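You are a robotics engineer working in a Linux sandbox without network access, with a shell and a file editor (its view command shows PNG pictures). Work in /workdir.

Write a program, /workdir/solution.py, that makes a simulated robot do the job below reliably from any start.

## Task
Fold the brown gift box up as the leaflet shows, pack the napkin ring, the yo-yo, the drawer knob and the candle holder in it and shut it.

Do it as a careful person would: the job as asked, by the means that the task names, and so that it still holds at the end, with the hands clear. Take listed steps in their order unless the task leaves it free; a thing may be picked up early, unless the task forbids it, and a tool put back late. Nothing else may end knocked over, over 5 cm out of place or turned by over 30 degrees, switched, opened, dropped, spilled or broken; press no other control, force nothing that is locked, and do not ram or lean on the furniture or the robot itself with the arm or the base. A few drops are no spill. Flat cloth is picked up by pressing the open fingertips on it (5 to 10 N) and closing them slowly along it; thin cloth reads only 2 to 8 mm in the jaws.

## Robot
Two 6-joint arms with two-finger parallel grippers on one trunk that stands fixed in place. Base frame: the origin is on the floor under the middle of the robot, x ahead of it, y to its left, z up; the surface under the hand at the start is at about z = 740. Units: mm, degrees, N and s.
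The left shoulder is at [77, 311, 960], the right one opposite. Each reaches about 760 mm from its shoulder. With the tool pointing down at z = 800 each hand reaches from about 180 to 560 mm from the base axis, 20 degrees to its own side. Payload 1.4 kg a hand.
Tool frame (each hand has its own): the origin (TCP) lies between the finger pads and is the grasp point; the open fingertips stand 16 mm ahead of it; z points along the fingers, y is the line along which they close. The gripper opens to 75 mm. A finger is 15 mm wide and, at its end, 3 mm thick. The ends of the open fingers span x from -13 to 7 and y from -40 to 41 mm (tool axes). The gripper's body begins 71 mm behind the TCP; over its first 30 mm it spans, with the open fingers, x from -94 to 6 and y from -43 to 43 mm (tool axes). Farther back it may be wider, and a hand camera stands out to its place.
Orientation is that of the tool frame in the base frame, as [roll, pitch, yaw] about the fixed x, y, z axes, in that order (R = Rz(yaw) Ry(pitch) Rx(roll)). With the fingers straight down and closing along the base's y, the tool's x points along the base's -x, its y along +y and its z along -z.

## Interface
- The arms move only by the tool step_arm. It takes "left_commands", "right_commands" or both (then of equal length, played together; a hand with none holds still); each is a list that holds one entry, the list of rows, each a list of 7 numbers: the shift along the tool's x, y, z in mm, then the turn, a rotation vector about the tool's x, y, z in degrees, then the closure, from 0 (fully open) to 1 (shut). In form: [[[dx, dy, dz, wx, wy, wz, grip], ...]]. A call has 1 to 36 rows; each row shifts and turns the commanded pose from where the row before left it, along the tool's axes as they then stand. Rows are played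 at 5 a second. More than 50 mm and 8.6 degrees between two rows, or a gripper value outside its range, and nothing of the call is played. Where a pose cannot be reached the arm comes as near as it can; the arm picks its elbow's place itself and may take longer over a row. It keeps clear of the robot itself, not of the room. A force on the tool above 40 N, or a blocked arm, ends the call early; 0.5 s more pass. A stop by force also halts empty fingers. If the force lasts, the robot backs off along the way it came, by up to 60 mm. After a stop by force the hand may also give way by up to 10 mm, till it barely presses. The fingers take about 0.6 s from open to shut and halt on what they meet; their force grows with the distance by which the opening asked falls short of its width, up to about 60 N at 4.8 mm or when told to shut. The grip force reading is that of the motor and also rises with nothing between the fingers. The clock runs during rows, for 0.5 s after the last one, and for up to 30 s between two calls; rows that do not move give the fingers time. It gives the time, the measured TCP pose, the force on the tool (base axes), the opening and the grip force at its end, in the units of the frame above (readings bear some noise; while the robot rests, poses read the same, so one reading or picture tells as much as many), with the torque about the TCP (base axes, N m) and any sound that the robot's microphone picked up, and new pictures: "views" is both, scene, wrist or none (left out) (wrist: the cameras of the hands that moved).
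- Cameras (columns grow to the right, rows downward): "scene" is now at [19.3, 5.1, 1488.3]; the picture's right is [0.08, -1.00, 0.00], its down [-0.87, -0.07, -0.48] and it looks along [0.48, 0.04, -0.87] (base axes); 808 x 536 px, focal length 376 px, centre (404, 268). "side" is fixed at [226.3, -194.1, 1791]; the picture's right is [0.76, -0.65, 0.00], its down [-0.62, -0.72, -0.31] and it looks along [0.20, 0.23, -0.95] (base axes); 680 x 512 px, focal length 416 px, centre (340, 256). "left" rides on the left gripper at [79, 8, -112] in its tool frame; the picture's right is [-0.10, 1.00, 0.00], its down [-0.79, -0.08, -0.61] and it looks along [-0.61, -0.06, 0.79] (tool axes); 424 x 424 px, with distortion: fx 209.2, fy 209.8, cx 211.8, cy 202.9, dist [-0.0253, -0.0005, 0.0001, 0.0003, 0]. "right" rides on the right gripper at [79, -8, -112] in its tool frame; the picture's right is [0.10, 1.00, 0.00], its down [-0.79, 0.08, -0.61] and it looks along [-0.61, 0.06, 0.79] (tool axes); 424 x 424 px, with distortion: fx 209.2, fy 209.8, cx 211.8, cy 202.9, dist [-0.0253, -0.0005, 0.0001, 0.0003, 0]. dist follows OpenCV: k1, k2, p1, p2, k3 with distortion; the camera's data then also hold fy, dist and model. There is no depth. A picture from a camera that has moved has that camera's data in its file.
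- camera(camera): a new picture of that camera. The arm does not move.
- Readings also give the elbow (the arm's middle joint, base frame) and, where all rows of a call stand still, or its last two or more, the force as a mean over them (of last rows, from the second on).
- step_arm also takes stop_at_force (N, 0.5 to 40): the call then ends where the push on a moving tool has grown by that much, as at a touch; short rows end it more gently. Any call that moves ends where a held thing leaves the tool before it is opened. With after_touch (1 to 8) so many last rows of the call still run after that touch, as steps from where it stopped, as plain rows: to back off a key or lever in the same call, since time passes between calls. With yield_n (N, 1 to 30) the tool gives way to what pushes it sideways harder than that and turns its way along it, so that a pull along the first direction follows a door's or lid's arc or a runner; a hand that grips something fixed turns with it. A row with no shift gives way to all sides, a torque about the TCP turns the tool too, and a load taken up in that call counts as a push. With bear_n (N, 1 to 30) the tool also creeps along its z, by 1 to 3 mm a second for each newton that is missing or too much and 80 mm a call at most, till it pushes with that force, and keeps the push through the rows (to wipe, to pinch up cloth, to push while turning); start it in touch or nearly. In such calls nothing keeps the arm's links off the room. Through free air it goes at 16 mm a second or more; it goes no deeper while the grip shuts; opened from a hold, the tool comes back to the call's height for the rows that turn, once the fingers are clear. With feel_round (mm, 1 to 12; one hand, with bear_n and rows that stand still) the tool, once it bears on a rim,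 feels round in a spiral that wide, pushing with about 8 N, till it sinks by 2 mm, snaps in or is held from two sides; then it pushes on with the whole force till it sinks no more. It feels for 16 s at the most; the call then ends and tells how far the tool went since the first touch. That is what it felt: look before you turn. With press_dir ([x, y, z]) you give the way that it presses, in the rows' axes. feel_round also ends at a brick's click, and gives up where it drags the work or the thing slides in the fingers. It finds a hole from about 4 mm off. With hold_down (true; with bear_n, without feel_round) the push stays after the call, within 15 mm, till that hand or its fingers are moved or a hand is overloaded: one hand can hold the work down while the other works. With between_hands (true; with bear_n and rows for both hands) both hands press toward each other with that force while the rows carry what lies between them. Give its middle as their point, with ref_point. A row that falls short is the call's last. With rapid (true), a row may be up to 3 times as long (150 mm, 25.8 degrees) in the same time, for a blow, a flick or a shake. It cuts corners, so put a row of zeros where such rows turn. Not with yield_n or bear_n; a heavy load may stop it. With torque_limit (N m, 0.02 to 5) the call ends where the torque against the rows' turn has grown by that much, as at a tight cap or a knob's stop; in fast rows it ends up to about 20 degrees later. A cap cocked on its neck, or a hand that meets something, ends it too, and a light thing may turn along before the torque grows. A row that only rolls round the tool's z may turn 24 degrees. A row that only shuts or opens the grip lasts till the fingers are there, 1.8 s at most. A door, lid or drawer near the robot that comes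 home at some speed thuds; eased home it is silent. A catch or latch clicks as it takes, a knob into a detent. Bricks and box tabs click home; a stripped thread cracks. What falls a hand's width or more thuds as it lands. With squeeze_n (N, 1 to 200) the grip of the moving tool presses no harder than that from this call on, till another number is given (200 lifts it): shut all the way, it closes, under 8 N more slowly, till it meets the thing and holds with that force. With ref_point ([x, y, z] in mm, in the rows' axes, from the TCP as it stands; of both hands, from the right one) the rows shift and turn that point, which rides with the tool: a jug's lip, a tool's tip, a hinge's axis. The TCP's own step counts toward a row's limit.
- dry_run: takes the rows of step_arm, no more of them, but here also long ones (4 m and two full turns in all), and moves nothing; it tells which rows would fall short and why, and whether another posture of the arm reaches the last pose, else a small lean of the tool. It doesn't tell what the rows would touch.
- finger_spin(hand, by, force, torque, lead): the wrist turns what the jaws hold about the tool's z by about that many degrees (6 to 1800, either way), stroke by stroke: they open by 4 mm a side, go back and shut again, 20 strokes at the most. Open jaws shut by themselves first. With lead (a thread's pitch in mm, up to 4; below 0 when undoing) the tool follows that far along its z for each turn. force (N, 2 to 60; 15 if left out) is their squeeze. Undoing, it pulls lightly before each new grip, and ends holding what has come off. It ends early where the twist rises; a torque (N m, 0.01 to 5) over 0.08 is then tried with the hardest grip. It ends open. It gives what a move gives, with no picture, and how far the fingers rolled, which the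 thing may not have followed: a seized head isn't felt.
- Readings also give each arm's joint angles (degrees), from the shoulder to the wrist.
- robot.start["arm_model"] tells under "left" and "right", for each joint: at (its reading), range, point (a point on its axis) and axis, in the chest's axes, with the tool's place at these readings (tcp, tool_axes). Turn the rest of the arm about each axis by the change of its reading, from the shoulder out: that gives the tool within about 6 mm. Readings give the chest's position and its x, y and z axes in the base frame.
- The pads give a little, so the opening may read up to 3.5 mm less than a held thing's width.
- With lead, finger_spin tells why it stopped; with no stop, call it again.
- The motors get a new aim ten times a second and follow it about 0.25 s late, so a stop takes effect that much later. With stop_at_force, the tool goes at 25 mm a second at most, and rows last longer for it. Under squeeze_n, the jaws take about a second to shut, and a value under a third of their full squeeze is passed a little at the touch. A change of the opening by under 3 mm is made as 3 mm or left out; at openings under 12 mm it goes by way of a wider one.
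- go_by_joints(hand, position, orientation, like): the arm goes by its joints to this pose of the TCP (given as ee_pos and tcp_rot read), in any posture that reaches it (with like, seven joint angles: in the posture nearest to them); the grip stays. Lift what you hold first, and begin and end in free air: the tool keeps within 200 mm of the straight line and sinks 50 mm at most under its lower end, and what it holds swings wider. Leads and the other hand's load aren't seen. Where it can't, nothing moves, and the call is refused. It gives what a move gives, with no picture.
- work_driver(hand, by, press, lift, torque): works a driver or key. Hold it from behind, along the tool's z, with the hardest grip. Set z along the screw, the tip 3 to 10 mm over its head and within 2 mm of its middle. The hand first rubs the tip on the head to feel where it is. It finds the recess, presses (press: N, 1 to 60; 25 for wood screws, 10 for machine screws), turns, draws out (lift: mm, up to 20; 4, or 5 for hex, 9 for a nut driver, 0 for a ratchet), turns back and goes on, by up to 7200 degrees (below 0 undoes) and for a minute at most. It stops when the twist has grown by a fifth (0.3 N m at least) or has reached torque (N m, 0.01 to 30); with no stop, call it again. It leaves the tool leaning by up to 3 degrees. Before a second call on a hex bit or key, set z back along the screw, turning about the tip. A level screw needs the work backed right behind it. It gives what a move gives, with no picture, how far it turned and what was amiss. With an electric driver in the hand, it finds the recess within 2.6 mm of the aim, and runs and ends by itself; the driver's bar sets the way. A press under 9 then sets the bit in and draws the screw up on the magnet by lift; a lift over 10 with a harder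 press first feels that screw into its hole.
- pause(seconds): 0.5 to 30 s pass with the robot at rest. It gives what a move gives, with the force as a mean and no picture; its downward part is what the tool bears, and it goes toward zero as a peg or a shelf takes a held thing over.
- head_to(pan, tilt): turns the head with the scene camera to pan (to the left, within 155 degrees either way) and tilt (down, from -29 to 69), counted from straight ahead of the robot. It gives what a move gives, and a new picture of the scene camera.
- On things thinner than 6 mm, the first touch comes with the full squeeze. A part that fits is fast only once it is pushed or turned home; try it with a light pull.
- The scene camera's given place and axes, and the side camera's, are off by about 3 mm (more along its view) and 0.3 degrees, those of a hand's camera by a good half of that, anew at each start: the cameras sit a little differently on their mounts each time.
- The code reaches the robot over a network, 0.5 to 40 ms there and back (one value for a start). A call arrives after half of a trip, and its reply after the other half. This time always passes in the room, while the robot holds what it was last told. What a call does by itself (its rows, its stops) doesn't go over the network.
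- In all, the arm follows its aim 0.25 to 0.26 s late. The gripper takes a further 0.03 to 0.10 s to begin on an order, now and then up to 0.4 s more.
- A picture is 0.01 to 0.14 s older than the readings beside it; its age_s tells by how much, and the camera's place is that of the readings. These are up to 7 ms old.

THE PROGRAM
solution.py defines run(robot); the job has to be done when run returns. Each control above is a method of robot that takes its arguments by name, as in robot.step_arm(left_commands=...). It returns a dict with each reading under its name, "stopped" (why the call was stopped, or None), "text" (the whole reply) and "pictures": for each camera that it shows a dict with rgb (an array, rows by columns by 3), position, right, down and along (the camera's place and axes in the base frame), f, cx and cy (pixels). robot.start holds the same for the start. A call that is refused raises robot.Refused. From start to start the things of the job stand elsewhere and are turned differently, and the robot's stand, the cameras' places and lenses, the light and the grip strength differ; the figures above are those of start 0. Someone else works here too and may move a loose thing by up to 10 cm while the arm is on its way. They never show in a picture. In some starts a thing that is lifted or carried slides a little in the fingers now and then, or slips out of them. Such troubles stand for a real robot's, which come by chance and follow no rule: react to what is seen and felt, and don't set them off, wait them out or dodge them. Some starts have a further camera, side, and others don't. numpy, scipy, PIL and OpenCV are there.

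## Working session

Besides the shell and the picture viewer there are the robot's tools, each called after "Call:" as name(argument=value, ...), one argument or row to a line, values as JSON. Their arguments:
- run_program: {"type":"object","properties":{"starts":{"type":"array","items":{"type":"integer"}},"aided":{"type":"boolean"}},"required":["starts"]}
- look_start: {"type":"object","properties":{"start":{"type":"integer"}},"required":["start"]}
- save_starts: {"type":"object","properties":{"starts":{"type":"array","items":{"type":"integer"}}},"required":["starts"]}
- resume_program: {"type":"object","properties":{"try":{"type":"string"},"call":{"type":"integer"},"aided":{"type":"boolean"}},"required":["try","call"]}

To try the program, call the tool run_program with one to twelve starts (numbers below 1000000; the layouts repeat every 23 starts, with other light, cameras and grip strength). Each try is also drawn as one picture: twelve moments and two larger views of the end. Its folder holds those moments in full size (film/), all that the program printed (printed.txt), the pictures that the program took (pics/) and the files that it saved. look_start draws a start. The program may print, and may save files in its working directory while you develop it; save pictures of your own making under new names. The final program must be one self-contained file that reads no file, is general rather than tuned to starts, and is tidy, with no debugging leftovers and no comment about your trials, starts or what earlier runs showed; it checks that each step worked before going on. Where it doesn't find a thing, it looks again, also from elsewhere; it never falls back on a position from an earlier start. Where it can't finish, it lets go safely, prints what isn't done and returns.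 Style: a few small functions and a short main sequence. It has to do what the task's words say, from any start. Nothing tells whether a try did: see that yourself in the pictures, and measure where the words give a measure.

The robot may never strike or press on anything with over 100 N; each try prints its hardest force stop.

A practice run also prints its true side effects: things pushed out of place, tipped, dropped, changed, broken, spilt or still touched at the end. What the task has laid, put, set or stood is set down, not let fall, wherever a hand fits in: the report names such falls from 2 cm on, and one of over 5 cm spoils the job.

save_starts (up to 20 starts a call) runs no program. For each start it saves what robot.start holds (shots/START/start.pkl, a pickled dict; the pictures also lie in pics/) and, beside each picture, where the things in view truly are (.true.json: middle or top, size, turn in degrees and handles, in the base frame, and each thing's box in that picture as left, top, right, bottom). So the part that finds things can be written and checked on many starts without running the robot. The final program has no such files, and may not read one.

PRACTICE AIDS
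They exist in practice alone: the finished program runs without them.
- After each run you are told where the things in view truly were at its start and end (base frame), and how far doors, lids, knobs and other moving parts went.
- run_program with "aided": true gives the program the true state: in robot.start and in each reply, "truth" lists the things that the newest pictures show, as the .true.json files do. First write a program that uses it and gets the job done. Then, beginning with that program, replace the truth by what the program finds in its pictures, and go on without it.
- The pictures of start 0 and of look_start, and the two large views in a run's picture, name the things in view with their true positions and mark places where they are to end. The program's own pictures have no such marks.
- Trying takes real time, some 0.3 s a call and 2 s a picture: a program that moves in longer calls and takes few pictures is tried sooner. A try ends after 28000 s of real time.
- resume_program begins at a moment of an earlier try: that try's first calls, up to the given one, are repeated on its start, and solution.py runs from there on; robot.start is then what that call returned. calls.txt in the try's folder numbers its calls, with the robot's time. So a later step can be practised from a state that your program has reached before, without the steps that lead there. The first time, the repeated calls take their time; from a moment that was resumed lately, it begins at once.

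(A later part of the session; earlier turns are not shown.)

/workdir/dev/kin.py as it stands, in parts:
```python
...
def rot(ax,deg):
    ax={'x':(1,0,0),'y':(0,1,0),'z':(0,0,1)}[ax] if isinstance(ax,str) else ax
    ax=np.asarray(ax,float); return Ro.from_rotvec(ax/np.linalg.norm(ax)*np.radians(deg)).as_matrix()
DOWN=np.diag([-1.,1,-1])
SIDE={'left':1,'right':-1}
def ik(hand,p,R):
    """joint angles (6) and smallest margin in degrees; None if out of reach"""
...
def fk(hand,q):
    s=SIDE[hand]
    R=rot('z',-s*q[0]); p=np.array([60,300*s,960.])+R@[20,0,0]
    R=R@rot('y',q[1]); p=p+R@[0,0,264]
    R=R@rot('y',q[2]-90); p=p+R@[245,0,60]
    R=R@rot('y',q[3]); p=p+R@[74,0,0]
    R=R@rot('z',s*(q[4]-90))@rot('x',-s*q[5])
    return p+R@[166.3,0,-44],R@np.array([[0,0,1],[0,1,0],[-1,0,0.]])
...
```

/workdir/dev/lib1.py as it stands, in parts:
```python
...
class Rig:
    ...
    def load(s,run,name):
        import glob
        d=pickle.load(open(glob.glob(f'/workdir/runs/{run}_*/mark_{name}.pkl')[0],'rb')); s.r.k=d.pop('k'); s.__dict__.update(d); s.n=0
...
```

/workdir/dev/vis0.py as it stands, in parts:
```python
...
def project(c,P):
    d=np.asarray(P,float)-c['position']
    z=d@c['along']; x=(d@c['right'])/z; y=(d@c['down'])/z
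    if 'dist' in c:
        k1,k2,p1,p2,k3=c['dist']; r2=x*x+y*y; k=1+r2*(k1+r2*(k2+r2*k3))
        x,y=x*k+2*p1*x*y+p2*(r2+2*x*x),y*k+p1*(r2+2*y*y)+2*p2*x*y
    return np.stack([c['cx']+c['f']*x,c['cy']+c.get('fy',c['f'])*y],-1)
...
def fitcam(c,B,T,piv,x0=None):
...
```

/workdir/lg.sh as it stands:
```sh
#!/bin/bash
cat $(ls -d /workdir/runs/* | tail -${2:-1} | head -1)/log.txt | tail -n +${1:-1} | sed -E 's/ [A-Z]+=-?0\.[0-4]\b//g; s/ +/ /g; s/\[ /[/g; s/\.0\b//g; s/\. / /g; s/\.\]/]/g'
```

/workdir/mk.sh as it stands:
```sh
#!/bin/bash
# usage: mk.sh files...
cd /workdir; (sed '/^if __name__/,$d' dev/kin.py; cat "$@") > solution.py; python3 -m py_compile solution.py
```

View /workdir/v/b.png

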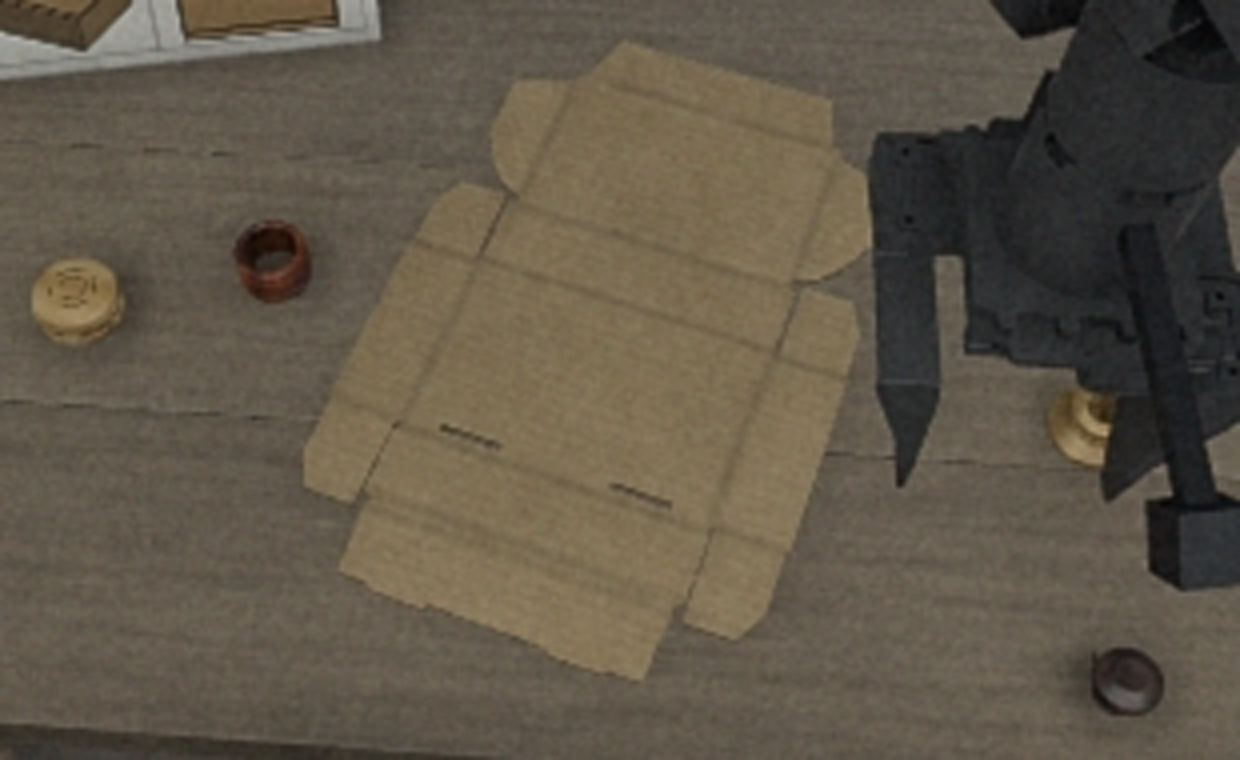

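```bash
cd /workdir && cat > dev/t3.py <<'E'
import sys,glob,pickle
sys.path.insert(0,'dev')
from kin import *
np.set_printoptions(precision=2,suppress=True,linewidth=200)
def jac(h,q):
    p,R=fk(h,q);J=[]
    for i in range(6):
        d=np.zeros(6);d[i]=.01;p1,R1=fk(h,q+d)
        J.append(np.r_[(p1-p)/1000,Ro.from_matrix(R1@R.T).as_rotvec()]/np.radians(.01))
    return np.array(J).T
A=[];Bs=[]
for f in sorted(glob.glob('runs/*/recs.pkl')):
    for h,q0,qc,qm,F in pickle.load(open(f,'rb')):
        if qc is None: continue
        A.append((h,qm,np.radians(qm-qc),np.array(F)))
# F = J^-T (kp*(qm-qc)) : linear in kp
M=[];y=[]
for h,q,d,F in A:
    if np.abs(d).max()<1e-6: continue
    Ji=np.linalg.inv(jac(h,q).T)[:3]
    M.append(Ji*d);y.append(F)
M=np.vstack(M);y=np.concatenate(y)
from scipy.optimize import least_squares
r=least_squares(lambda k:M@k-y,np.ones(6)*30,loss='soft_l1');print(len(y),r.x,np.median(abs(r.fun)),np.std(r.fun))
E
python3 dev/t3.py; python3 - <<'E'
import pickle
d=pickle.load(open('/workdir/shots/3/start.pkl','rb'))
print([k for k in d]); print(d['arm_model']['right'])
E
```

```text
702 [ -0.22  23.36  11.83  -1.24 -49.06   8.42] 0.6992867991201169 3.0826841514409327
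['stopped', 'text', 'clock', 'left_ee_pos', 'left_tcp_rot', 'left_wrist_force', 'left_ft_torque', 'left_gripper_width', 'left_finger_force', 'left_joint angles', 'left_elbow', 'right_ee_pos', 'right_tcp_rot', 'right_wrist_force', 'right_ft_torque', 'right_gripper_width', 'right_finger_force', 'right_joint angles', 'right_elbow', 'chest position', 'chest axes', 'head pan, tilt', 'pictures', 'arm_model']
{'at': [24.11, 4.29, 0.0, 90.85, 84.69, 89.47, 23.82], 'range': [[-148.0, 173.0], [-88.0, 118.0], [0.0, 0.0], [2.0, 175.0], [-88.0, 88.0], [2.0, 178.0], [-118.0, 118.0]], 'point': [[60.0, -300.0, -40.9], [78.2, -291.8, 0.0], [78.2, -291.8, 0.0], [96.3, -283.7, 263.3], [323.9, -181.9, 301.1], [360.2, -165.7, 227.2], [324.1, -181.5, 191.8]], 'axis': [[0.0, 0.0, 1.0], [-0.4085, 0.9128, 0.0], [0.0, 0.0, 0.0], [-0.4085, 0.9128, 0.0], [-0.4085, 0.9128, 0.0], [-0.9128, -0.4085, -0.003], [-0.001, 0.0096, -1.0]], 'slides': [False, False, False, False, False, False, False], 'tcp': [280.0, -180.4, 60.8], 'tool_axes': [[-1.0, -0.005, 0.001], [-0.005, 0.9999, 0.0096], [-0.001, 0.0096, -1.0]]}
```

```bash
cd /workdir && cat >> dev/t3.py <<'E'
for h,q0,qc,qm,F in pickle.load(open('runs/013_start2/recs.pkl','rb'))[:30]:
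    print(h[0],(qc-q0).round(0),'d',(qm-qc),'F',np.array(F),'JtF',jac(h,qm)[:3].T@F)
E
python3 dev/t3.py
```

```text
702 [ -0.22  23.36  11.83  -1.24 -49.06   8.42] 0.6992867991201169 3.0826841514409327
l [ 48.  31. -15. -24. -30.  38.] d [ 0.49 -1.4   1.76 -0.19  1.32  0.05] F [-3.9  1.  -0.1] JtF [ 0.6   0.32  1.16  0.87 -0.13 -0.01]
r [ 51.  -9.  33. -34. -29.  64.] d [-0.32 -0.56 -1.21  1.14  0.76 -1.33] F [ 0.1 -0.5  0.6] JtF [-0.16 -0.18 -0.15 -0.01  0.02 -0.01]
l [ 11.  11. -13.   5.  20. -16.] d [-0.26 -1.52  1.67 -0.94 -0.81  0.38] F [-3.4  2.8 -0.7] JtF [-0.09  0.79  1.46  1.04  0.08 -0.02]
r [ 13.  13. -13.   5.  19. -21.] d [-0.37 -0.89  0.88 -0.52 -0.82  0.75] F [-3.  -1.6  0.9] JtF [-0.08  0.11  1.01  0.83  0.05 -0.01]
l [ -7.   4.  10. -16. -10.  24.] d [ 0.39 -1.04 -0.88  2.06  1.66 -2.46] F [0.1 0.5 1.1] JtF [-0.21 -0.44 -0.19  0.05  0.01 -0.01]
l [ -0.   9.   1. -10.  -0.   0.] d [-0.55 -5.15 -0.92  5.53 -2.26 -0.51] F [-2.5  5.8 16.8] JtF [-1.47 -6.11 -1.76  1.29 -0.68  0.06]
r [ -5.   4.   7. -10.  -1.  25.] d [ 0.31 -1.2  -0.54  1.34  0.1  -2.52] F [-0.4 -0.2  0.7] JtF [-0.01 -0.15  0.04  0.12 -0.02 -0.  ]
r [ 1.  6.  1. -7.  0.  1.] d [-0.23 -1.33 -0.27  0.58  0.04 -0.72] F [0.1 0.7 0.8] JtF [ 0.21 -0.31 -0.24 -0.05 -0.14  0.04]
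r [ 4.  1. -4.  2.  0.  4.] d [-1.54 -1.27  1.55  0.46  2.52 -1.92] F [-3.2 -4.2  0.7] JtF [-0.88  0.63  1.64  1.05  0.46 -0.2 ]
r [ -1. -10.  -3.  11.  -4.  -0.] d [-1.39  1.61  1.3  -0.35  4.   -1.93] F [ 0.5 -4.  -2.4] JtF [-1.35  0.89  0.72  0.11  0.75 -0.19]
r [  5.  -1. -14.  13.   1.   5.] d [-1.95  0.85  1.52  2.21  4.48 -2.61] F [-0.8 -7.1  0.8] JtF [-2.16 -0.03  0.84  0.8   0.97 -0.3 ]
r [  6.   5. -16.  10.   1.   6.] d [-1.61 -1.99  1.49  4.12  4.33 -2.08] F [-4.6 -7.1  1.9] JtF [-1.31 -0.57  1.35  1.76  0.55 -0.32]
r [-11.  -4.  33. -26.  -1. -10.] d [-0.27 -0.22 -0.7   2.93  4.6  -0.44] F [ 0.6 -3.   1.4] JtF [-1.04 -0.41 -0.16  0.1   0.42 -0.11]
r [-6. -3.  5.  2.  4. -7.] d [ 0.23  1.28 -0.27 -0.18 -0.53  1.4 ] F [ 1.4 -0.3 -0.8] JtF [-0.25  0.06 -0.35 -0.33  0.13 -0.01]
r [ -8.   8.  13. -33. -34.  -2.] d [-0.53 -0.88 -0.23  1.26 -0.01 -1.48] F [-1.1 -0.8  1.3] JtF [-0.1  -0.2   0.24  0.21 -0.11  0.01]
l [  0. -11.  -4.  16.  -0.  -1.] d [-0.26  1.63  1.25 -1.37 -0.47  0.6 ] F [ 0.1  0.4 -1.2] JtF [-0.17  0.51  0.28 -0.01  0.14 -0.03]
l [ 12.   7. -12.  -2.  -3.  14.] d [-0.16 -0.62 -0.22  0.21  0.8  -1.55] F [-4.1  2.9  0.6] JtF [ 0.56  0.43  1.3   1.11 -0.19 -0.08]
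l [  0.  11.   3. -14.   0.  -0.] d [-0.35 -4.77 -0.76  3.85 -2.76 -0.1 ] F [-3.1  6.  13.6] JtF [-0.84 -5.35 -1.41  1.07 -0.96  0.07]
r [ 13.  -4. -13.  22.  25.   8.] d [-1.28  1.86  1.53 -1.05  2.24 -1.91] F [ 0.7 -3.4 -4.1] JtF [-1.16  1.34  0.81 -0.    0.8  -0.19]
r [-3.  0.  3. -3. -1. -3.] d [-0.    0.44 -0.41  2.17  3.26 -0.36] F [ 0.9 -2.   2.4] JtF [-0.74 -0.82 -0.59 -0.06  0.19 -0.05]
r [ 6.  5. -8.  7. 10.  5.] d [-1.3  -1.84  1.28  2.77  2.3  -1.57] F [-5.2 -4.6  4.7] JtF [-0.67 -0.4   1.69  1.65  0.24 -0.21]
r [-8. -5.  7. -1. -1. -8.] d [ 1.09  0.98 -0.88 -1.47 -3.19  1.31] F [4.2 3.7 0.4] JtF [ 0.61 -0.97 -2.02 -1.14 -0.42  0.19]
r [ 9.  7. -9.  1.  1.  9.] d [-2.07 -2.69  1.27  5.18  4.41 -2.47] F [-5.1 -8.5  9.5] JtF [-1.92 -1.72  1.33  2.11  0.72 -0.37]
r [-10.  -7.   9.  -0.  -1. -10.] d [ 1.21  1.15 -1.01 -1.46 -3.62  1.25] F [3.7 3.3 1.1] JtF [ 0.58 -1.08 -1.89 -0.98 -0.44  0.18]
r [ 10.   9. -10.  -1.   1.  10.] d [-2.33 -4.    0.84  7.92  5.69 -2.9 ] F [-6.2 -9.4 17.4] JtF [-2.08 -4.01  0.55  2.77  0.6  -0.41]
r [-11.  -9.   9.   1.  -1. -11.] d [ 1.32  1.17 -0.9  -1.57 -4.04  1.28] F [ 3.   5.5 -0.5] JtF [ 1.36 -0.53 -1.5  -0.94 -0.72  0.25]
r [ 11.  11. -10.  -2.   1.  10.] d [-2.38 -4.99  0.05 10.6   6.6  -2.57] F [ -6.  -11.3  21.8] JtF [-2.73 -5.36  0.02  3.13  0.83 -0.5 ]
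r [-12. -11.  10.   2.  -1. -11.] d [ 1.63  1.29 -1.22 -1.02 -3.84  1.57] F [2.8 4.2 0.2] JtF [ 0.98 -0.67 -1.43 -0.82 -0.56  0.2 ]
r [11. 14. -8. -7.  1. 11.] d [-2.63 -7.41 -1.26 14.9   4.97 -3.31] F [ -7.4 -12.4  35.2] JtF [-2.87 -9.21 -1.36  4.13  0.42 -0.5 ]
r [-11. -14.   8.   7.  -1. -11.] d [ 1.51  1.37 -1.08 -1.04 -4.24  1.91] F [1.8 5.  1.3] JtF [ 1.34 -0.86 -1.28 -0.59 -0.78  0.24]
```

```bash
cd /workdir && cat > dev/lib2.py <<'E'
import pickle,glob,time
LOG=open('log.txt','w')
def log(*a): print(*a,file=LOG,flush=True)
def aim(xaz,lean=0,tilt=0):
    """tool down with its x toward azimuth xaz, body leaning toward azimuth lean by tilt"""
    return rot('z',lean)@rot('y',tilt)@rot('z',xaz-lean-180)@DOWN
TIP=np.array([0,0,16.])
KP=np.array([80,80,80,10,10,10.])
def grav(q):
    g=np.array([np.sin(np.radians(q[1])),np.cos(np.radians(q[1]+q[2]-103.8)),np.cos(np.radians(q[1]+q[2]-90+q[3]))])
    return np.array([0,.5*(g[0]+.7*g[1]+.2*g[2]),.3*(g[1]+.3*g[2]),.7*g[2],0,0])
def jac(h,q,loc=np.zeros(3)):
    p,R=fk(h,q);J=[]
    for d in np.eye(6)*.01:
        p1,R1=fk(h,q+d)
        J.append(np.r_[(p1+R1@loc-p-R@loc)/1000,Ro.from_matrix(R1@R.T).as_rotvec()]/np.radians(.01))
    return np.array(J).T
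def rv(R): return Ro.from_matrix(R).as_rotvec(degrees=True)
def rm(v): return Ro.from_rotvec(v,degrees=True).as_matrix()
def cs(a): return np.array([np.cos(np.radians(a)),np.sin(np.radians(a))])
class Counter:
    def __init__(s,robot,n=0): s.robot=robot; s.k=n
    def __getattr__(s,a):
        f=getattr(s.robot,a)
        def call(**kw):
            r=f(**kw); s.k+=1; return r
        return call
class W:
    def __init__(s,at,R,grip=None,loc=TIP,push=(0,0,0)):
        s.at=np.array(at,float);s.R=R;s.grip=grip;s.loc=np.array(loc,float);s.push=np.array(push,float)
class Arm:
    def __init__(s,h,last):
        s.h=h; s.z=np.zeros(12); s.lag=np.array([.4,1.2,1.1,1,1,1.]); s.grip=0.; s.views=[]
        s.sense(last); s.resync()
    def sense(s,last):
        s.p=np.array(last[s.h+'_ee_pos']); s.R=Ro.from_euler('xyz',last[s.h+'_tcp_rot'],degrees=True).as_matrix()
        s.q=ik(s.h,s.p,s.R)[0]; s.F=np.array(last[s.h+'_wrist_force']); s.T=np.array(last[s.h+'_ft_torque']); s.width=last[s.h+'_gripper_width']
    def resync(s):
        s.cmd=(s.p,s.R); s.des=s.true(); s.qd=s.q; s.dir=np.zeros(6); s.bias=np.zeros(6); s.push=np.zeros(3); s.ff=np.zeros(6)
    def true(s,q=None,z=None):
        q=s.q if q is None else q
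        return fk(s.h,q+(s.z if z is None else z)[:6]+grav(q))
    def joints(s,p,R):
        q,m=ik(s.h,p,R)
        if m<1: raise RuntimeError(f'UNREACHABLE {s.h} {p} {q} {m}')
        return q-s.z[:6]-grav(q)
    def rows(s,p,R,grip,loc,push):
        q=s.joints(p,R); d=q-s.qd
        s.dir=np.clip(s.dir+d/.15,-1,1)
        s.ff=np.degrees(jac(s.h,q,loc)[:3].T@push/KP) if push.any() else np.zeros(6)
        qc=q+s.bias+s.ff+s.lag*s.dir
        qc=np.clip(qc,[-147,-87,15,-87.5,2.5,-117.5],[172,117,174,87.5,177.5,117.5])
        p1,R1=fk(s.h,qc); p0,R0=s.cmd; v=rv(R0.T@R1)
        n=max(1,int(np.ceil(max(np.linalg.norm(p1-p0)/49,np.linalg.norm(v)/8.4)))); out=[]
        for k in range(n):
            out.append([*map(float,R0.T@(p1-p0)/n),*map(float,v/n),float(grip)]); R0=R0@rm(v/n)
        s.cmd=(p1,R1); s.qd=q; s.des=(p,R); s.grip=grip; s.push=push
        return out
    def learn(s,q0,cap):
        gap=ik(s.h,*s.cmd)[0]-s.q-s.ff; d=s.q-q0
        b=np.where(abs(d)>.15,gap-s.lag*np.sign(d),np.clip(s.bias,gap-s.lag,gap+s.lag))
        J=jac(s.h,s.q,TIP); f=np.linalg.lstsq(J[:3].T/KP[:,None],np.radians(b),rcond=None)[0]
        s.load=f; n=np.linalg.norm(f)
        return b*min(1,cap/max(n,1e-6))
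class Rig:
    def __init__(s,robot):
        s.r=Counter(robot); s.last=robot.start; s.n=0; s.T={}; s.recs=[]
        if 'left_ee_pos' in s.last: s.arm={h:Arm(h,s.last) for h in SIDE}
        s.note(robot.start)
    def mark(s,name):
        log('MARK',name,'call',s.r.k)
        pickle.dump({k:v for k,v in s.__dict__.items() if k not in('r','last','arm','recs')}|{'arms':{h:a.__dict__ for h,a in s.arm.items()},'k':s.r.k,'last':{k:v for k,v in s.last.items() if k!='pictures'}},open(f'mark_{name}.pkl','wb'))
    def load(s,run,name):
        d=pickle.load(open(glob.glob(f'/workdir/runs/{run}_*/mark_{name}.pkl')[0],'rb')); s.r.k=d.pop('k'); A=d.pop('arms'); s.__dict__.update(d); s.n=0
        s.arm={h:Arm(h,s.last) for h in SIDE}
        for h in SIDE: s.arm[h].__dict__.update(A[h])
    def note(s,r):
        t=r.get('truth') or []
        t=t['things'] if isinstance(t,dict) else t
        s.seen={x['name'].replace('brown gift box ','').replace('brown gift ',''):x for x in t}
        s.T.update(s.seen)
        if 'box' in s.seen and not getattr(s,'frozen',0):
            b=s.seen['box']; s.B=rot('z',b['yaw']); s.O=np.array([*b['centre'][:2],740.])
    def ang(s,n): return s.T[n]['now']
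    def state(s):
        ab=lambda n:''.join(w[0] for w in n.split()).upper() if n!='lid' else 'LID'
        b=s.seen.get('box')
        log(' BOX',*((b['centre'],b['yaw'],b['tilt']) if b else '?'),' '.join(f"{ab(n)}={t['now']:.0f}" for n,t in sorted(s.seen.items()) if 'now' in t and abs(t['now'])>1.5))
    def tip(s,h,loc=TIP):
        p,R=s.arm[h].true(); return s.B.T@(p+R@loc-s.O)
    def samples(s,a,ways,v,w):
        p,R=a.des; push=a.push; grip=a.grip; out=[]
        for x in ways:
            R1=s.B@x.R; t0=p+R@x.loc; t1=s.O+s.B@x.at; turn=rv(R.T@R1); f1=s.B@x.push
            grip=grip if x.grip is None else x.grip
            n=max(1,int(np.ceil(max(np.linalg.norm(t1-t0)/v,np.linalg.norm(turn)/w,np.linalg.norm(f1-push)/3)-1e-3)))
            for u in np.arange(1,n+1)/n:
                Ru=R@rm(turn*u); out.append((t0+(t1-t0)*u-Ru@x.loc,Ru,grip,x.loc,push+(f1-push)*u))
            p,R,push=t1-R1@x.loc,R1,f1
        return out
    def go(s,left=None,right=None,v=35,w=6,chunk=24,adapt=False,again=0,cap=15,quiet=True,cam=None,**kw):
        ways={h:(x if isinstance(x,list) else [x]) for h,x in (('left',left),('right',right)) if x}
        S={h:s.samples(s.arm[h],x,v,w) for h,x in ways.items()}
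        n=max(map(len,S.values())); cuts=[(i,min(i+chunk,n)) for i in range(0,n,chunk)]+[(n-1,n)]*again
        if not adapt:
            for h in S: s.arm[h].bias=np.zeros(6)
        for c,(i,j) in enumerate(cuts):
            rr={h:[] for h in S}
            for k in range(i,j):
                new={h:s.arm[h].rows(*x[max(0,int(np.ceil((k+1)*len(x)/n))-1)]) for h,x in S.items()}
                m=max(map(len,new.values()))
                for h in S: rr[h]+=new[h]+[[0]*6+[new[h][-1][6]]]*(m-len(new[h]))
            q0={h:s.arm[h].q for h in S}
            for k in range(0,len(rr[h]),36):
                s.last=s.r.step_arm(**{h+'_commands':[x[k:k+36]] for h,x in rr.items()},**kw)
                extra=[l for l in s.last['text'].split('\n') if not l.startswith(('left','right','chest','head','clock','stops so far'))]
                if extra: log('   TEXT',extra)
                if s.last['stopped']: break
            for a in s.arm.values(): a.sense(s.last)
            for h in S:
                a=s.arm[h]; b=a.learn(q0[h],cap)
                s.recs.append((h,q0[h],ik(h,*a.cmd)[0],a.q,a.F,a.T,a.dir.copy(),a.qd))
                if (adapt is True or adapt==h) or (again and not a.push.any() and j==n): 
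                    a.bias=b; a.qd=a.q
            if not quiet or c==len(cuts)-1 or s.last['stopped']:
                log(f"{s.last['clock']:.0f}",*[f"| {h[0]} {s.tip(h,x[-1][3]).round(0)} e{(s.tip(h,x[-1][3])-s.B.T@(s.arm[h].des[0]+s.arm[h].des[1]@x[-1][3]-s.O)).round(0)} F{(s.B.T@s.arm[h].F).round(0)} w{s.arm[h].width:.0f}" for h,x in S.items()])
            if cam: s.snap(*cam)
            if s.last['stopped']:
                log('STOP')
                for h in S: s.arm[h].resync()
                break
        pickle.dump(s.recs,open('recs2.pkl','wb'))
        return s.last
    def snap(s,*cams):
        seen={}
        for c in cams:
            r={**s.last,**s.r.camera(camera=c)}
            pickle.dump(r,open(f'snap{s.n:03d}_{c}.pkl','wb')); s.note(r); seen.update(s.seen)
        s.seen=seen
        LOG.write(f'   #{s.n}'); s.state(); s.n+=1
        return r
    def calib(s,h):
        a=s.arm[h]; c=s.r.camera(camera=h)['pictures'][h]
        x,n,m=fitcam(c,s.B,s.O+[0,0,1],a.p)
        a.views.append((c,a.q,a.p,a.R,fitcam.data))
        def res(z):
            o=[z/np.r_[[2]*6,[1]*3,[.15]*3]*2]
            for c,q,p,R,(P,t,n) in a.views:
                p1,R1=a.true(q,z); A=R1@rm(z[9:])@R.T
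                cc={**c,'position':p1+R1@(R.T@(c['position']-p)+z[6:9]),**{k:A@c[k] for k in('right','down','along')}}
                o.append(((project(cc,P)-t)*n).sum(1))
            return np.concatenate(o)
        r=least_squares(res,a.z,loss='cauchy'); a.z=r.x; a.des=a.true()
        log('calib',h,n,round(m,2),r.x,np.median(abs(r.fun)).round(2))
def calibrate(g):
    g.snap('scene')
    for pl,pr in [(W([-110,-20,130],aim(-90,180,30),0),W([110,-20,130],aim(-90,0,30),0)),(W([-100,0,80],aim(-120,180,10),0),W([100,0,80],aim(-60,0,10),0))]:
        g.go(pl,pr); g.calib('left'); g.calib('right')
def mirror(w):
    M=np.diag([-1.,1,1]); N=np.diag([1.,-1,1])
    return W(M@w.at,M@w.R@N,w.grip,N@w.loc,M@w.push)
def both(g,ways,**kw):
    ways=ways if isinstance(ways,list) else [ways]
    return g.go([mirror(w) for w in ways],ways,**kw)
def under(a,tilt,L=45,d=11):
    """(out, up) of the shut tip from the hinge, folding a flap of length L to angle a"""
    face=90-tilt+13
    if a<face: return L*cs(a)+1.5*cs(a-90)-d*cs(face)+2.5*cs(face-90)
    return (L-d)*cs(a)+4*cs(a-90)
E
cat > dev/e5.py <<'E'
def run(robot):
    g=Rig(robot); calibrate(g); g.mark('cal')
    A=aim(-90,0,25)
    both(g,W([150,0,30],A,1),again=1)
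    both(g,W([148,0,0],A,1,push=(0,0,-2)),v=8)
    both(g,W([139,0,0],A,1,push=(0,0,-1.5)),v=5)
    both(g,W([139,0,0],A,1,push=(-9,0,-1)),v=5); g.snap('right','left')
    for a in (10,20,30,40,50):
        x,z=45*cs(a)
        both(g,W([94+x,0,z],A,1,push=(-8,0,a/25)),v=4); g.snap('right','left')
    g.snap('scene')
    both(g,W([160,0,30],A,1),v=8); g.snap('right','left')
E
./mk.sh dev/vis0.py dev/lib2.py dev/e5.py
```

```text
(no output)
```

Call:
run_program(
  starts=[3],
  aided=true,
)

```text
start 3: the program ran to its end; ended at 18 s after 33 calls; force stops 1, the hardest at 40 N; side effects: none; picture: runs/016_start3/film.png
truly, at the start (base frame, mm): brown gift box middle [391.0, -45.0, 741.0], turned -92.0 degrees; napkin ring middle [543.0, 216.0, 754.0], turned -150.0 degrees; brown gift box inside top [393.0, -45.0, 743.0], turned -92.0 degrees; yo-yo middle [321.0, 174.0, 754.0], turned -76.0 degrees; drawer knob middle [587.0, -268.0, 753.0], turned -73.0 degrees; candle holder middle [376.0, -261.0, 753.0], turned 103.0 degrees; brown gift box left front ear middle [308.0, 71.0, 741.0], turned to -0.0 degrees (shut 90.0, open 0.0); brown gift box right front ear middle [301.0, -157.0, 741.0], turned to -0.0 degrees (shut 90.0, open 0.0); brown gift box inner wall middle [256.0, -42.0, 741.0], turned to -0.0 degrees (shut 90.0, open 0.0); brown gift box left side middle [394.0, 69.0, 741.0], turned to 0.0 degrees (shut 90.0, open 0.0); brown gift box wall top middle [281.0, -42.0, 741.0], turned to -0.0 degrees (shut 90.0, open 0.0); brown gift box right side middle [388.0, -159.0, 741.0], turned to 0.0 degrees (shut 90.0, open 0.0); brown gift box front wall middle [307.0, -43.0, 741.0], turned to -0.0 degrees (shut 90.0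, open 0.0); brown gift box right back ear middle [472.0, -161.0, 741.0], turned to 0.0 degrees (shut 90.0, open 0.0); brown gift box left back ear middle [478.0, 66.0, 741.0], turned to 0.0 degrees (shut 90.0, open 0.0); brown gift box back wall middle [476.0, -48.0, 741.0], turned to -0.0 degrees (shut 90.0, open 0.0)
truly, at the end (base frame, mm): brown gift box middle [391.0, -55.0, 742.0], turned -91.0 degrees; napkin ring middle [543.0, 216.0, 754.0], turned -150.0 degrees; brown gift box inside top [392.0, -55.0, 743.0], turned -91.0 degrees; yo-yo middle [321.0, 174.0, 754.0], turned -76.0 degrees; drawer knob middle [587.0, -268.0, 753.0], turned -73.0 degrees; candle holder middle [376.0, -261.0, 753.0], turned 103.0 degrees; brown gift box right side middle [389.0, -169.0, 742.0], turned to -0.0 degrees (shut 90.0, open 0.0); brown gift box left side middle [392.0, 59.0, 742.0], turned to 0.0 degrees (shut 90.0, open 0.0); brown gift box right back ear middle [473.0, -170.0, 742.0], turned to 0.1 degrees (shut 90.0, open 0.0); brown gift box left front ear middle [305.0, 60.0, 742.0], turned to 0.0 degrees (shut 90.0, open 0.0); brown gift box right front ear middle [302.0, -168.0, 742.0], turned to 0.1 degrees (shut 90.0, open 0.0); brown gift box left back ear middle [476.0, 58.0, 742.0], turned to 0.0 degrees (shut 90.0, open 0.0); brown gift box right lid wing middle [555.0, -161.0, 742.0], turned to 0.0 degrees (shut 90.0, open 0.0); brown gift box back wall middle [475.0, -56.0, 742.0], turned to -0.0 degrees (shut 90.0, open 0.0); brown gift box front wall middle [306.0, -54.0, 742.0], turned to 0.0 degrees (shut 90.0, open 0.0); brown gift box left lid wing middle [558.0, 46.0, 741.0], turned to 0.0 degrees (shut 90.0, open 0.0)
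truly, parts that move: brown gift box left front ear turns from 90 (shut) to 0 (open) degrees: -0 at the start, -0 to -0 on the way, 0 at the end; brown gift box right front ear turns from 90 (shut) to 0 (open) degrees: -0 at the start, -0 to 0.1 on the way, 0.1 at the end; brown gift box inner wall turns from 90 (shut) to 0 (open) degrees: -0 at the start, -0 to -0 on the way, -0 at the end; brown gift box left side turns from 90 (shut) to 0 (open) degrees: 0 at the start, 0 to 0.4 on the way, 0 at the end; brown gift box wall top turns from 90 (shut) to 0 (open) degrees: -0 at the start, -0 to -0 on the way, -0 at the end; brown gift box right side turns from 90 (shut) to 0 (open) degrees: 0 at the start, 0 to 0 on the way, -0 at the end; brown gift box front wall turns from 90 (shut) to 0 (open) degrees: -0 at the start, -0 to -0 on the way, 0 at the end; brown gift box right back ear turns from 90 (shut) to 0 (open) degrees: 0 at the start, 0 to 0.1 on the way, 0.1 at the end
```

```bash
cd /workdir && ./lg.sh
```

```text
 #0 BOX [391, -45, 741] -92 0 
2 | l [-111 -19 125] e[-1 1 -5] F[-0 -3 -0] w75 | r [110 -21 126] e[0 -1 -4] F[-0 -0 1] w75
calib left 223 0.23 [-0.8 -0.1 -1.1 2.4 -0.5 -0.3 -0.1 0 -0 0 0 0 ] 0.22
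calib right 210 0.28 [0.5 -2.5 0.7 2.3 0.5 3.7 0 0 -0 0 -0 0 ] 0.35
4 | l [-99 -2 81] e[1 -2 1] F[-2 -4 0] w75 | r [96 0 81] e[-4 0 1] F[1 -4 1] w75
calib left 173 0.21 [-0 -0.5 -2.8 3.9 -0.3 0.7 -0.1 9.4 4.7 0 0.3 -0 ] 0.26
calib right 129 0.28 [-0.8 -3.2 1 1.1 0.9 3.3 0.2 5.7 0.2 -0 2.5 -0 ] 0.45
MARK cal call 7
7 | l [-148 -1 21] e[2 -1 -9] F[-0 -3 1] w0 | r [148 -0 30] e[-2 -0 -0] F[0 -1 -0] w0
9 | l [-152 -4 7] e[-4 -4 7] F[-3 -1 11] w0 | r [152 -3 8] e[4 -3 8] F[5 -0 10] w0
10 | l [-151 -4 8] e[-12 -4 8] F[-7 -4 10] w0 | r [151 -4 8] e[12 -4 8] F[6 -3 12] w0
 TEXT ['stopped in row 4 (left hand): the force on the tool passed its limit at 40 N (the readings are from after the stop); the commanded pose is now the measured one']
11 | l [-131 4 10] e[8 4 10] F[1 1 -0] w0 | r [146 -2 10] e[7 -2 10] F[1 1 1] w0
STOP
 #1 BOX [391, -50, 742] -92 0 
12 | l [-121 -7 14] e[18 -7 6] F[1 2 -2] w0 | r [111 2 20] e[-27 2 12] F[1 -3 1] w0
 #2 BOX [391, -55, 742] -91 0 
13 | l [-114 -4 26] e[22 -4 10] F[0 3 -2] w0 | r [106 -1 29] e[-30 -1 13] F[-1 -0 -1] w0
 #3 BOX [391, -55, 742] -91 0 
14 | l [-107 0 36] e[25 0 13] F[-1 -1 -2] w0 | r [101 -3 36] e[-32 -3 14] F[0 0 -2] w0
 #4 BOX [391, -55, 742] -91 0 
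15 | l [-102 3 44] e[27 3 15] F[0 -0 -1] w0 | r [97 -3 43] e[-32 -3 15] F[0 -0 -2] w0
 #5 BOX [391, -55, 742] -91 0 
16 | l [-95 3 50] e[28 3 16] F[-1 0 -2] w0 | r [91 -2 51] e[-32 -2 16] F[0 1 -2] w0
 #6 BOX [391, -55, 742] -91 0 
 #7 BOX [391, -55, 742] -91 0 
18 | l [-167 -12 29] e[-7 -12 -1] F[1 2 -1] w0 | r [159 -2 34] e[-1 -2 4] F[0 -0 2] w0
 #8 BOX [391, -55, 742] -91 0 
```

```bash
cd /workdir && cat > dev/e6.py <<'E'
def run(robot):
    g=Rig(robot); g.snap('scene'); D=[]
    rs=np.random.RandomState(1)
    def shot(tag):
        for h in SIDE:
            a=g.arm[h]; c=g.r.camera(camera=h)['pictures'][h]
            D.append(dict(tag=tag,h=h,c=c,q=a.q,p=a.p,R=a.R,F=a.F,T=a.T,dir=a.dir.copy(),qc=ik(h,*a.cmd)[0],B=g.B,O=g.O,width=a.width))
    k=0
    while k<14:
        w=W([rs.uniform(75,150),rs.uniform(-110,70),rs.uniform(50,150)],aim(rs.uniform(-150,-40),rs.uniform(-100,20),rs.uniform(0,40)),k%2)
        if min(ik(h,g.O+g.B@x.at-g.B@x.R@TIP,g.B@x.R)[1] for h,x in (('left',mirror(w)),('right',w)))<6: continue
        if w.R[0,0]<-.5: continue
        both(g,w); shot('free'); k+=1
    for at,R in (([110,0],aim(-90,0,20)),([80,-60],aim(-90,0,0))):
        both(g,W([*at,30],R,1)); shot('free')
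        for z in (10,0,-10,-25):
            both(g,W([*at,z],R,1),v=5); shot('touch')
        both(g,W([*at,30],R,1))
    g.snap('scene')
    pickle.dump(D,open('cal.pkl','wb'))
E
./mk.sh dev/vis0.py dev/lib2.py dev/e6.py
```

```text
(no output)
```

Call:
run_program(
  starts=[3,17],
  aided=true,
)

```text
start 3: the program ran to its end; ended at 40 s after 76 calls; force stops 0; side effects: none; picture: runs/017_start3/film.png
truly, at the start (base frame, mm): brown gift box middle [391.0, -45.0, 741.0], turned -92.0 degrees; napkin ring middle [543.0, 216.0, 754.0], turned -150.0 degrees; brown gift box inside top [393.0, -45.0, 743.0], turned -92.0 degrees; yo-yo middle [321.0, 174.0, 754.0], turned -76.0 degrees; drawer knob middle [587.0, -268.0, 753.0], turned -73.0 degrees; candle holder middle [376.0, -261.0, 753.0], turned 103.0 degrees; brown gift box left front ear middle [308.0, 71.0, 741.0], turned to -0.0 degrees (shut 90.0, open 0.0); brown gift box right front ear middle [301.0, -157.0, 741.0], turned to -0.0 degrees (shut 90.0, open 0.0); brown gift box inner wall middle [256.0, -42.0, 741.0], turned to -0.0 degrees (shut 90.0, open 0.0); brown gift box left side middle [394.0, 69.0, 741.0], turned to 0.0 degrees (shut 90.0, open 0.0); brown gift box wall top middle [281.0, -42.0, 741.0], turned to -0.0 degrees (shut 90.0, open 0.0); brown gift box right side middle [388.0, -159.0, 741.0], turned to 0.0 degrees (shut 90.0, open 0.0); brown gift box front wall middle [307.0, -43.0, 741.0], turned to -0.0 degrees (shut 90.0, open 0.0); brown gift box right back ear middle [472.0, -161.0, 741.0], turned to 0.0 degrees (shut 90.0, open 0.0); brown gift box left back ear middle [478.0, 66.0, 741.0], turned to 0.0 degrees (shut 90.0, open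 0.0); brown gift box back wall middle [476.0, -48.0, 741.0], turned to -0.0 degrees (shut 90.0, open 0.0)
truly, at the end (base frame, mm): brown gift box middle [391.0, -45.0, 742.0], turned -92.0 degrees; napkin ring middle [543.0, 216.0, 754.0], turned -150.0 degrees; brown gift box inside top [393.0, -45.0, 743.0], turned -92.0 degrees; yo-yo middle [321.0, 174.0, 754.0], turned -76.0 degrees; drawer knob middle [587.0, -268.0, 753.0], turned -73.0 degrees; candle holder middle [376.0, -261.0, 753.0], turned 103.0 degrees; brown gift box left front ear middle [308.0, 71.0, 742.0], turned to 0.0 degrees (shut 90.0, open 0.0); brown gift box right front ear middle [301.0, -157.0, 742.0], turned to 0.0 degrees (shut 90.0, open 0.0); brown gift box left side middle [394.0, 69.0, 742.0], turned to 0.0 degrees (shut 90.0, open 0.0); brown gift box right side middle [388.0, -159.0, 742.0], turned to 0.0 degrees (shut 90.0, open 0.0); brown gift box front wall middle [307.0, -43.0, 742.0], turned to 0.0 degrees (shut 90.0, open 0.0); brown gift box wall top middle [281.0, -42.0, 742.0], turned to -0.0 degrees (shut 90.0, open 0.0); brown gift box inner wall middle [256.0, -42.0, 742.0], turned to -0.0 degrees (shut 90.0, open 0.0); brown gift box left back ear middle [478.0, 66.0, 742.0], turned to 0.1 degrees (shut 90.0, open 0.0); brown gift box right back ear middle [472.0, -161.0, 742.0], turned to 0.1 degrees (shut 90.0, open 0.0); brown gift box back wall middle [476.0, -48.0, 742.0], turned to 0.0 degrees (shut 90.0, open 0.0)
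truly, parts that move: brown gift box left front ear turns from 90 (shut) to 0 (open) degrees: -0 at the start, -0 to -0 on the way, 0 at the end; brown gift box right front ear turns from 90 (shut) to 0 (open) degrees: -0 at the start, -0 to -0 on the way, 0 at the end; brown gift box inner wall turns from 90 (shut) to 0 (open) degrees: -0 at the start, -0 to -0 on the way, -0 at the end; brown gift box left side turns from 90 (shut) to 0 (open) degrees: 0 at the start, 0 to 0 on the way, 0 at the end; brown gift box wall top turns from 90 (shut) to 0 (open) degrees: -0 at the start, -0 to -0 on the way, -0 at the end; brown gift box right side turns from 90 (shut) to 0 (open) degrees: 0 at the start, 0 to 0 on the way, 0 at the end; brown gift box front wall turns from 90 (shut) to 0 (open) degrees: -0 at the start, -0 to -0 on the way, 0 at the end; brown gift box right back ear turns from 90 (shut) to 0 (open) degrees: 0 at the start, 0 to 0.1 on the way, 0.1 at the end

start 17: the program ran to its end; ended at 42 s after 76 calls; force stops 0; side effects: none; picture: runs/017_start17/film.png
truly, at the start (base frame, mm): brown gift box middle [348.0, -22.0, 741.0], turned -79.0 degrees; napkin ring middle [430.0, 202.0, 754.0], turned -80.0 degrees; brown gift box inside top [350.0, -22.0, 743.0], turned -79.0 degrees; yo-yo middle [501.0, 291.0, 754.0], turned 0.0 degrees; drawer knob middle [362.0, -276.0, 753.0], turned -173.0 degrees; candle holder middle [403.0, -370.0, 753.0], turned -110.0 degrees; brown gift box left side middle [327.0, 90.0, 741.0], turned to 0.0 degrees (shut 90.0, open 0.0); brown gift box left front ear middle [242.0, 74.0, 741.0], turned to -0.0 degrees (shut 90.0, open 0.0); brown gift box left back ear middle [409.0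, 105.0, 741.0], turned to 0.0 degrees (shut 90.0, open 0.0); brown gift box right front ear middle [284.0, -150.0, 741.0], turned to -0.0 degrees (shut 90.0, open 0.0); brown gift box right side middle [369.0, -134.0, 741.0], turned to 0.0 degrees (shut 90.0, open 0.0); brown gift box front wall middle [265.0, -38.0, 741.0], turned to -0.0 degrees (shut 90.0, open 0.0); brown gift box back wall middle [431.0, -7.0, 741.0], turned to -0.0 degrees (shut 90.0, open 0.0); brown gift box wall top middle [240.0, -43.0, 741.0], turned to -0.0 degrees (shut 90.0, open 0.0); brown gift box left lid wing middle [492.0, 110.0, 741.0], turned to 0.0 degrees (shut 90.0, open 0.0); brown gift box inner wall middle [215.0, -47.0, 741.0], turned to -0.0 degrees (shut 90.0, open 0.0)
truly, at the end (base frame, mm): brown gift box middle [348.0, -22.0, 742.0], turned -79.0 degrees; napkin ring middle [430.0, 202.0, 754.0], turned -80.0 degrees; brown gift box inside top [350.0, -22.0, 743.0], turned -79.0 degrees; yo-yo middle [501.0, 291.0, 754.0], turned 0.0 degrees; drawer knob middle [362.0, -276.0, 753.0], turned -173.0 degrees; candle holder middle [403.0, -370.0, 753.0], turned -110.0 degrees; brown gift box right front ear middle [284.0, -150.0, 742.0], turned to 0.1 degrees (shut 90.0, open 0.0); brown gift box left front ear middle [242.0, 74.0, 742.0], turned to 0.1 degrees (shut 90.0, open 0.0); brown gift box right side middle [369.0, -134.0, 742.0], turned to 0.0 degrees (shut 90.0, open 0.0); brown gift box left side middle [327.0, 90.0, 742.0], turned to 0.1 degrees (shut 90.0, open 0.0); brown gift box front wall middle [265.0, -38.0, 742.0], turned to 0.1 degrees (shut 90.0, open 0.0); brown gift box wall top middle [240.0, -43.0, 742.0], turned to -0.0 degrees (shut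 90.0, open 0.0); brown gift box inner wall middle [215.0, -47.0, 742.0], turned to -0.0 degrees (shut 90.0, open 0.0); brown gift box right back ear middle [451.0, -119.0, 742.0], turned to 0.1 degrees (shut 90.0, open 0.0); brown gift box left back ear middle [409.0, 105.0, 742.0], turned to 0.2 degrees (shut 90.0, open 0.0); brown gift box back wall middle [431.0, -7.0, 742.0], turned to -0.0 degrees (shut 90.0, open 0.0)
truly, parts that move: brown gift box left side turns from 90 (shut) to 0 (open) degrees: 0 at the start, -0.1 to 0.1 on the way, 0.1 at the end; brown gift box left front ear turns from 90 (shut) to 0 (open) degrees: -0 at the start, -0 to 0.1 on the way, 0.1 at the end; brown gift box left back ear turns from 90 (shut) to 0 (open) degrees: 0 at the start, 0 to 0.2 on the way, 0.2 at the end; brown gift box right front ear turns from 90 (shut) to 0 (open) degrees: -0 at the start, -0 to 0.1 on the way, 0.1 at the end; brown gift box right side turns from 90 (shut) to 0 (open) degrees: 0 at the start, 0 to 0 on the way, 0 at the end; brown gift box front wall turns from 90 (shut) to 0 (open) degrees: -0 at the start, -0 to 0.1 on the way, 0.1 at the end; brown gift box back wall turns from 90 (shut) to 0 (open) degrees: -0 at the start, -0 to -0 on the way, -0 at the end; brown gift box wall top turns from 90 (shut) to 0 (open) degrees: -0 at the start, -0 to -0 on the way, -0 at the end
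```

```bash
cd /workdir && ./lg.sh; ./lg.sh 15 2
```

```text
 #0 BOX [391, -45, 741] -92 0 
2 | l [-105 23 47] e[1 3 -3] F[-1 -3 0] w75 | r [109 22 50] e[3 3 0] F[1 -3 0] w75
4 | l [-93 -54 88] e[-4 -6 -2] F[1 2 0] w0 | r [89 -52 89] e[0 -4 -1] F[-1 2 1] w0
6 | l [-90 49 54] e[1 1 1] F[-1 -4 0] w75 | r [91 52 52] e[0 4 -1] F[1 -2 -1] w75
7 | l [-84 -76 132] e[1 -2 2] F[2 1 1] w0 | r [85 -74 133] e[-0 0 3] F[-1 1 1] w0
10 | l [-84 -32 145] e[-1 2 -1] F[-1 -3 -1] w75 | r [84 -32 145] e[2 2 -0] F[0 -2 -1] w74
12 | l [-128 42 52] e[-2 2 -0] F[-1 -5 -0] w0 | r [130 42 51] e[3 1 -1] F[-0 -5 0] w0
14 | l [-96 30 57] e[-0 -2 -3] F[0 -1 -2] w75 | r [97 30 58] e[1 -2 -2] F[-1 4 -1] w75
15 | l [-100 -92 49] e[-3 -6 -3] F[2 2 -1] w0 | r [100 -90 49] e[4 -3 -3] F[-2 1 -1] w0
17 | l [-83 -35 119] e[-0 1 -1] F[-0 0 -2] w74 | r [85 -36 120] e[2 -1 1] F[0 -0 -2] w74
19 | l [-124 -10 144] e[1 7 -1] F[-2 -4 -1] w0 | r [123 -11 143] e[-2 6 -1] F[1 -2 -1] w0
20 | l [-136 24 140] e[-4 3 1] F[-2 -4 -1] w75 | r [134 20 139] e[3 -1 0] F[0 -3 -1] w75
22 | l [-98 47 92] e[-3 -4 -1] F[-0 0 0] w0 | r [96 48 93] e[1 -3 -0] F[1 -0 2] w0
24 | l [-83 64 97] e[0 3 2] F[-2 -4 0] w75 | r [84 62 96] e[1 1 1] F[2 -4 -0] w74
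26 | l [-147 -6 49] e[-4 1 -1] F[2 3 -0] w0 | r [139 -7 49] e[-4 0 -1] F[-2 3 -1] w0
27 | l [-113 4 30] e[-3 4 -0] F[-1 -3 -0] w0 | r [111 5 29] e[1 5 -1] F[-1 -3 0] w0
29 | l [-112 -3 10] e[-2 -3 0] F[-0 -0 2] w0 | r [110 -5 10] e[-0 -5 -0] F[-1 -1 1] w0
30 | l [-111 -3 0] e[-1 -3 0] F[-0 1 2] w0 | r [110 -4 -0] e[-0 -4 -0] F[-1 -0 2] w0
31 | l [-111 -2 -2] e[-1 -2 8] F[-2 -2 5] w0 | r [110 -3 -4] e[-0 -3 6] F[0 0 5] w0
32 | l [-109 -3 -4] e[1 -3 21] F[-5 -3 14] w0 | r [108 -4 -5] e[-2 -4 20] F[4 -2 14] w0
33 | l [-108 7 37] e[2 7 7] F[0 -1 -1] w0 | r [107 8 36] e[-3 8 6] F[-0 -0 -1] w0
34 | l [-74 -56 35] e[6 4 5] F[-2 -3 1] w0 | r [79 -61 30] e[-1 -1 -0] F[-0 -1 -1] w0
36 | l [-80 -61 10] e[0 -1 -0] F[-0 0 2] w0 | r [82 -62 9] e[2 -2 -1] F[-1 1 1] w0
37 | l [-81 -63 -1] e[-1 -3 -1] F[0 1 1] w0 | r [82 -62 -1] e[2 -2 -1] F[-1 -0 1] w0
38 | l [-80 -62 -2] e[-0 -2 8] F[-1 -0 6] w0 | r [82 -62 -2] e[2 -2 8] F[2 -0 8] w0
39 | l [-81 -61 -3] e[-1 -1 22] F[-2 -1 16] w0 | r [82 -62 -3] e[2 -2 22] F[2 -1 20] w0
40 | l [-79 -58 29] e[1 2 -1] F[-1 0 -0] w0 | r [78 -56 30] e[-2 4 0] F[1 1 -2] w0
 #1 BOX [391, -45, 742] -92 0 
26 | l [-150 -12 48] e[-8 -5 -2] F[1 2 0] w0 | r [142 -13 48] e[-1 -6 -2] F[-1 3 -2] w0
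28 | l [-111 1 28] e[-1 1 -2] F[-2 -3 2] w0 | r [110 1 29] e[-0 1 -1] F[-0 -4 -0] w0
29 | l [-111 -4 8] e[-1 -4 -2] F[0 0 0] w0 | r [109 -2 10] e[-1 -2 0] F[-0 -0 2] w0
30 | l [-112 -5 1] e[-2 -5 1] F[-0 -1 4] w0 | r [109 -3 -1] e[-1 -3 -1] F[-0 0 1] w0
32 | l [-111 -6 0] e[-1 -6 10] F[-2 -1 11] w0 | r [109 -2 -3] e[-1 -2 7] F[1 -0 6] w0
33 | l [-111 -6 -1] e[-1 -6 24] F[-10 -1 23] w0 | r [107 -2 -5] e[-3 -2 20] F[4 -4 15] w0
34 | l [-104 8 37] e[6 8 7] F[-0 1 -0] w0 | r [108 6 34] e[-2 6 4] F[0 -1 -1] w0
35 | l [-75 -58 31] e[5 2 1] F[-2 -1 -0] w0 | r [80 -66 29] e[0 -6 -1] F[-1 2 -1] w0
37 | l [-84 -62 8] e[-4 -2 -2] F[-0 0 2] w0 | r [82 -62 9] e[2 -2 -1] F[-0 1 1] w0
38 | l [-83 -61 1] e[-3 -1 1] F[-0 1 6] w0 | r [82 -63 0] e[2 -3 0] F[-1 1 5] w0
39 | l [-83 -62 -0] e[-3 -2 10] F[-2 1 10] w0 | r [82 -63 -1] e[2 -3 9] F[0 0 10] w0
40 | l [-83 -62 -1] e[-3 -2 24] F[-4 0 22] w0 | r [81 -63 -2] e[1 -3 23] F[4 -2 23] w0
42 | l [-75 -57 32] e[5 3 2] F[1 1 -0] w0 | r [79 -55 29] e[-1 5 -1] F[0 0 -1] w0
 #1 BOX [348, -22, 742] -79 0 
```

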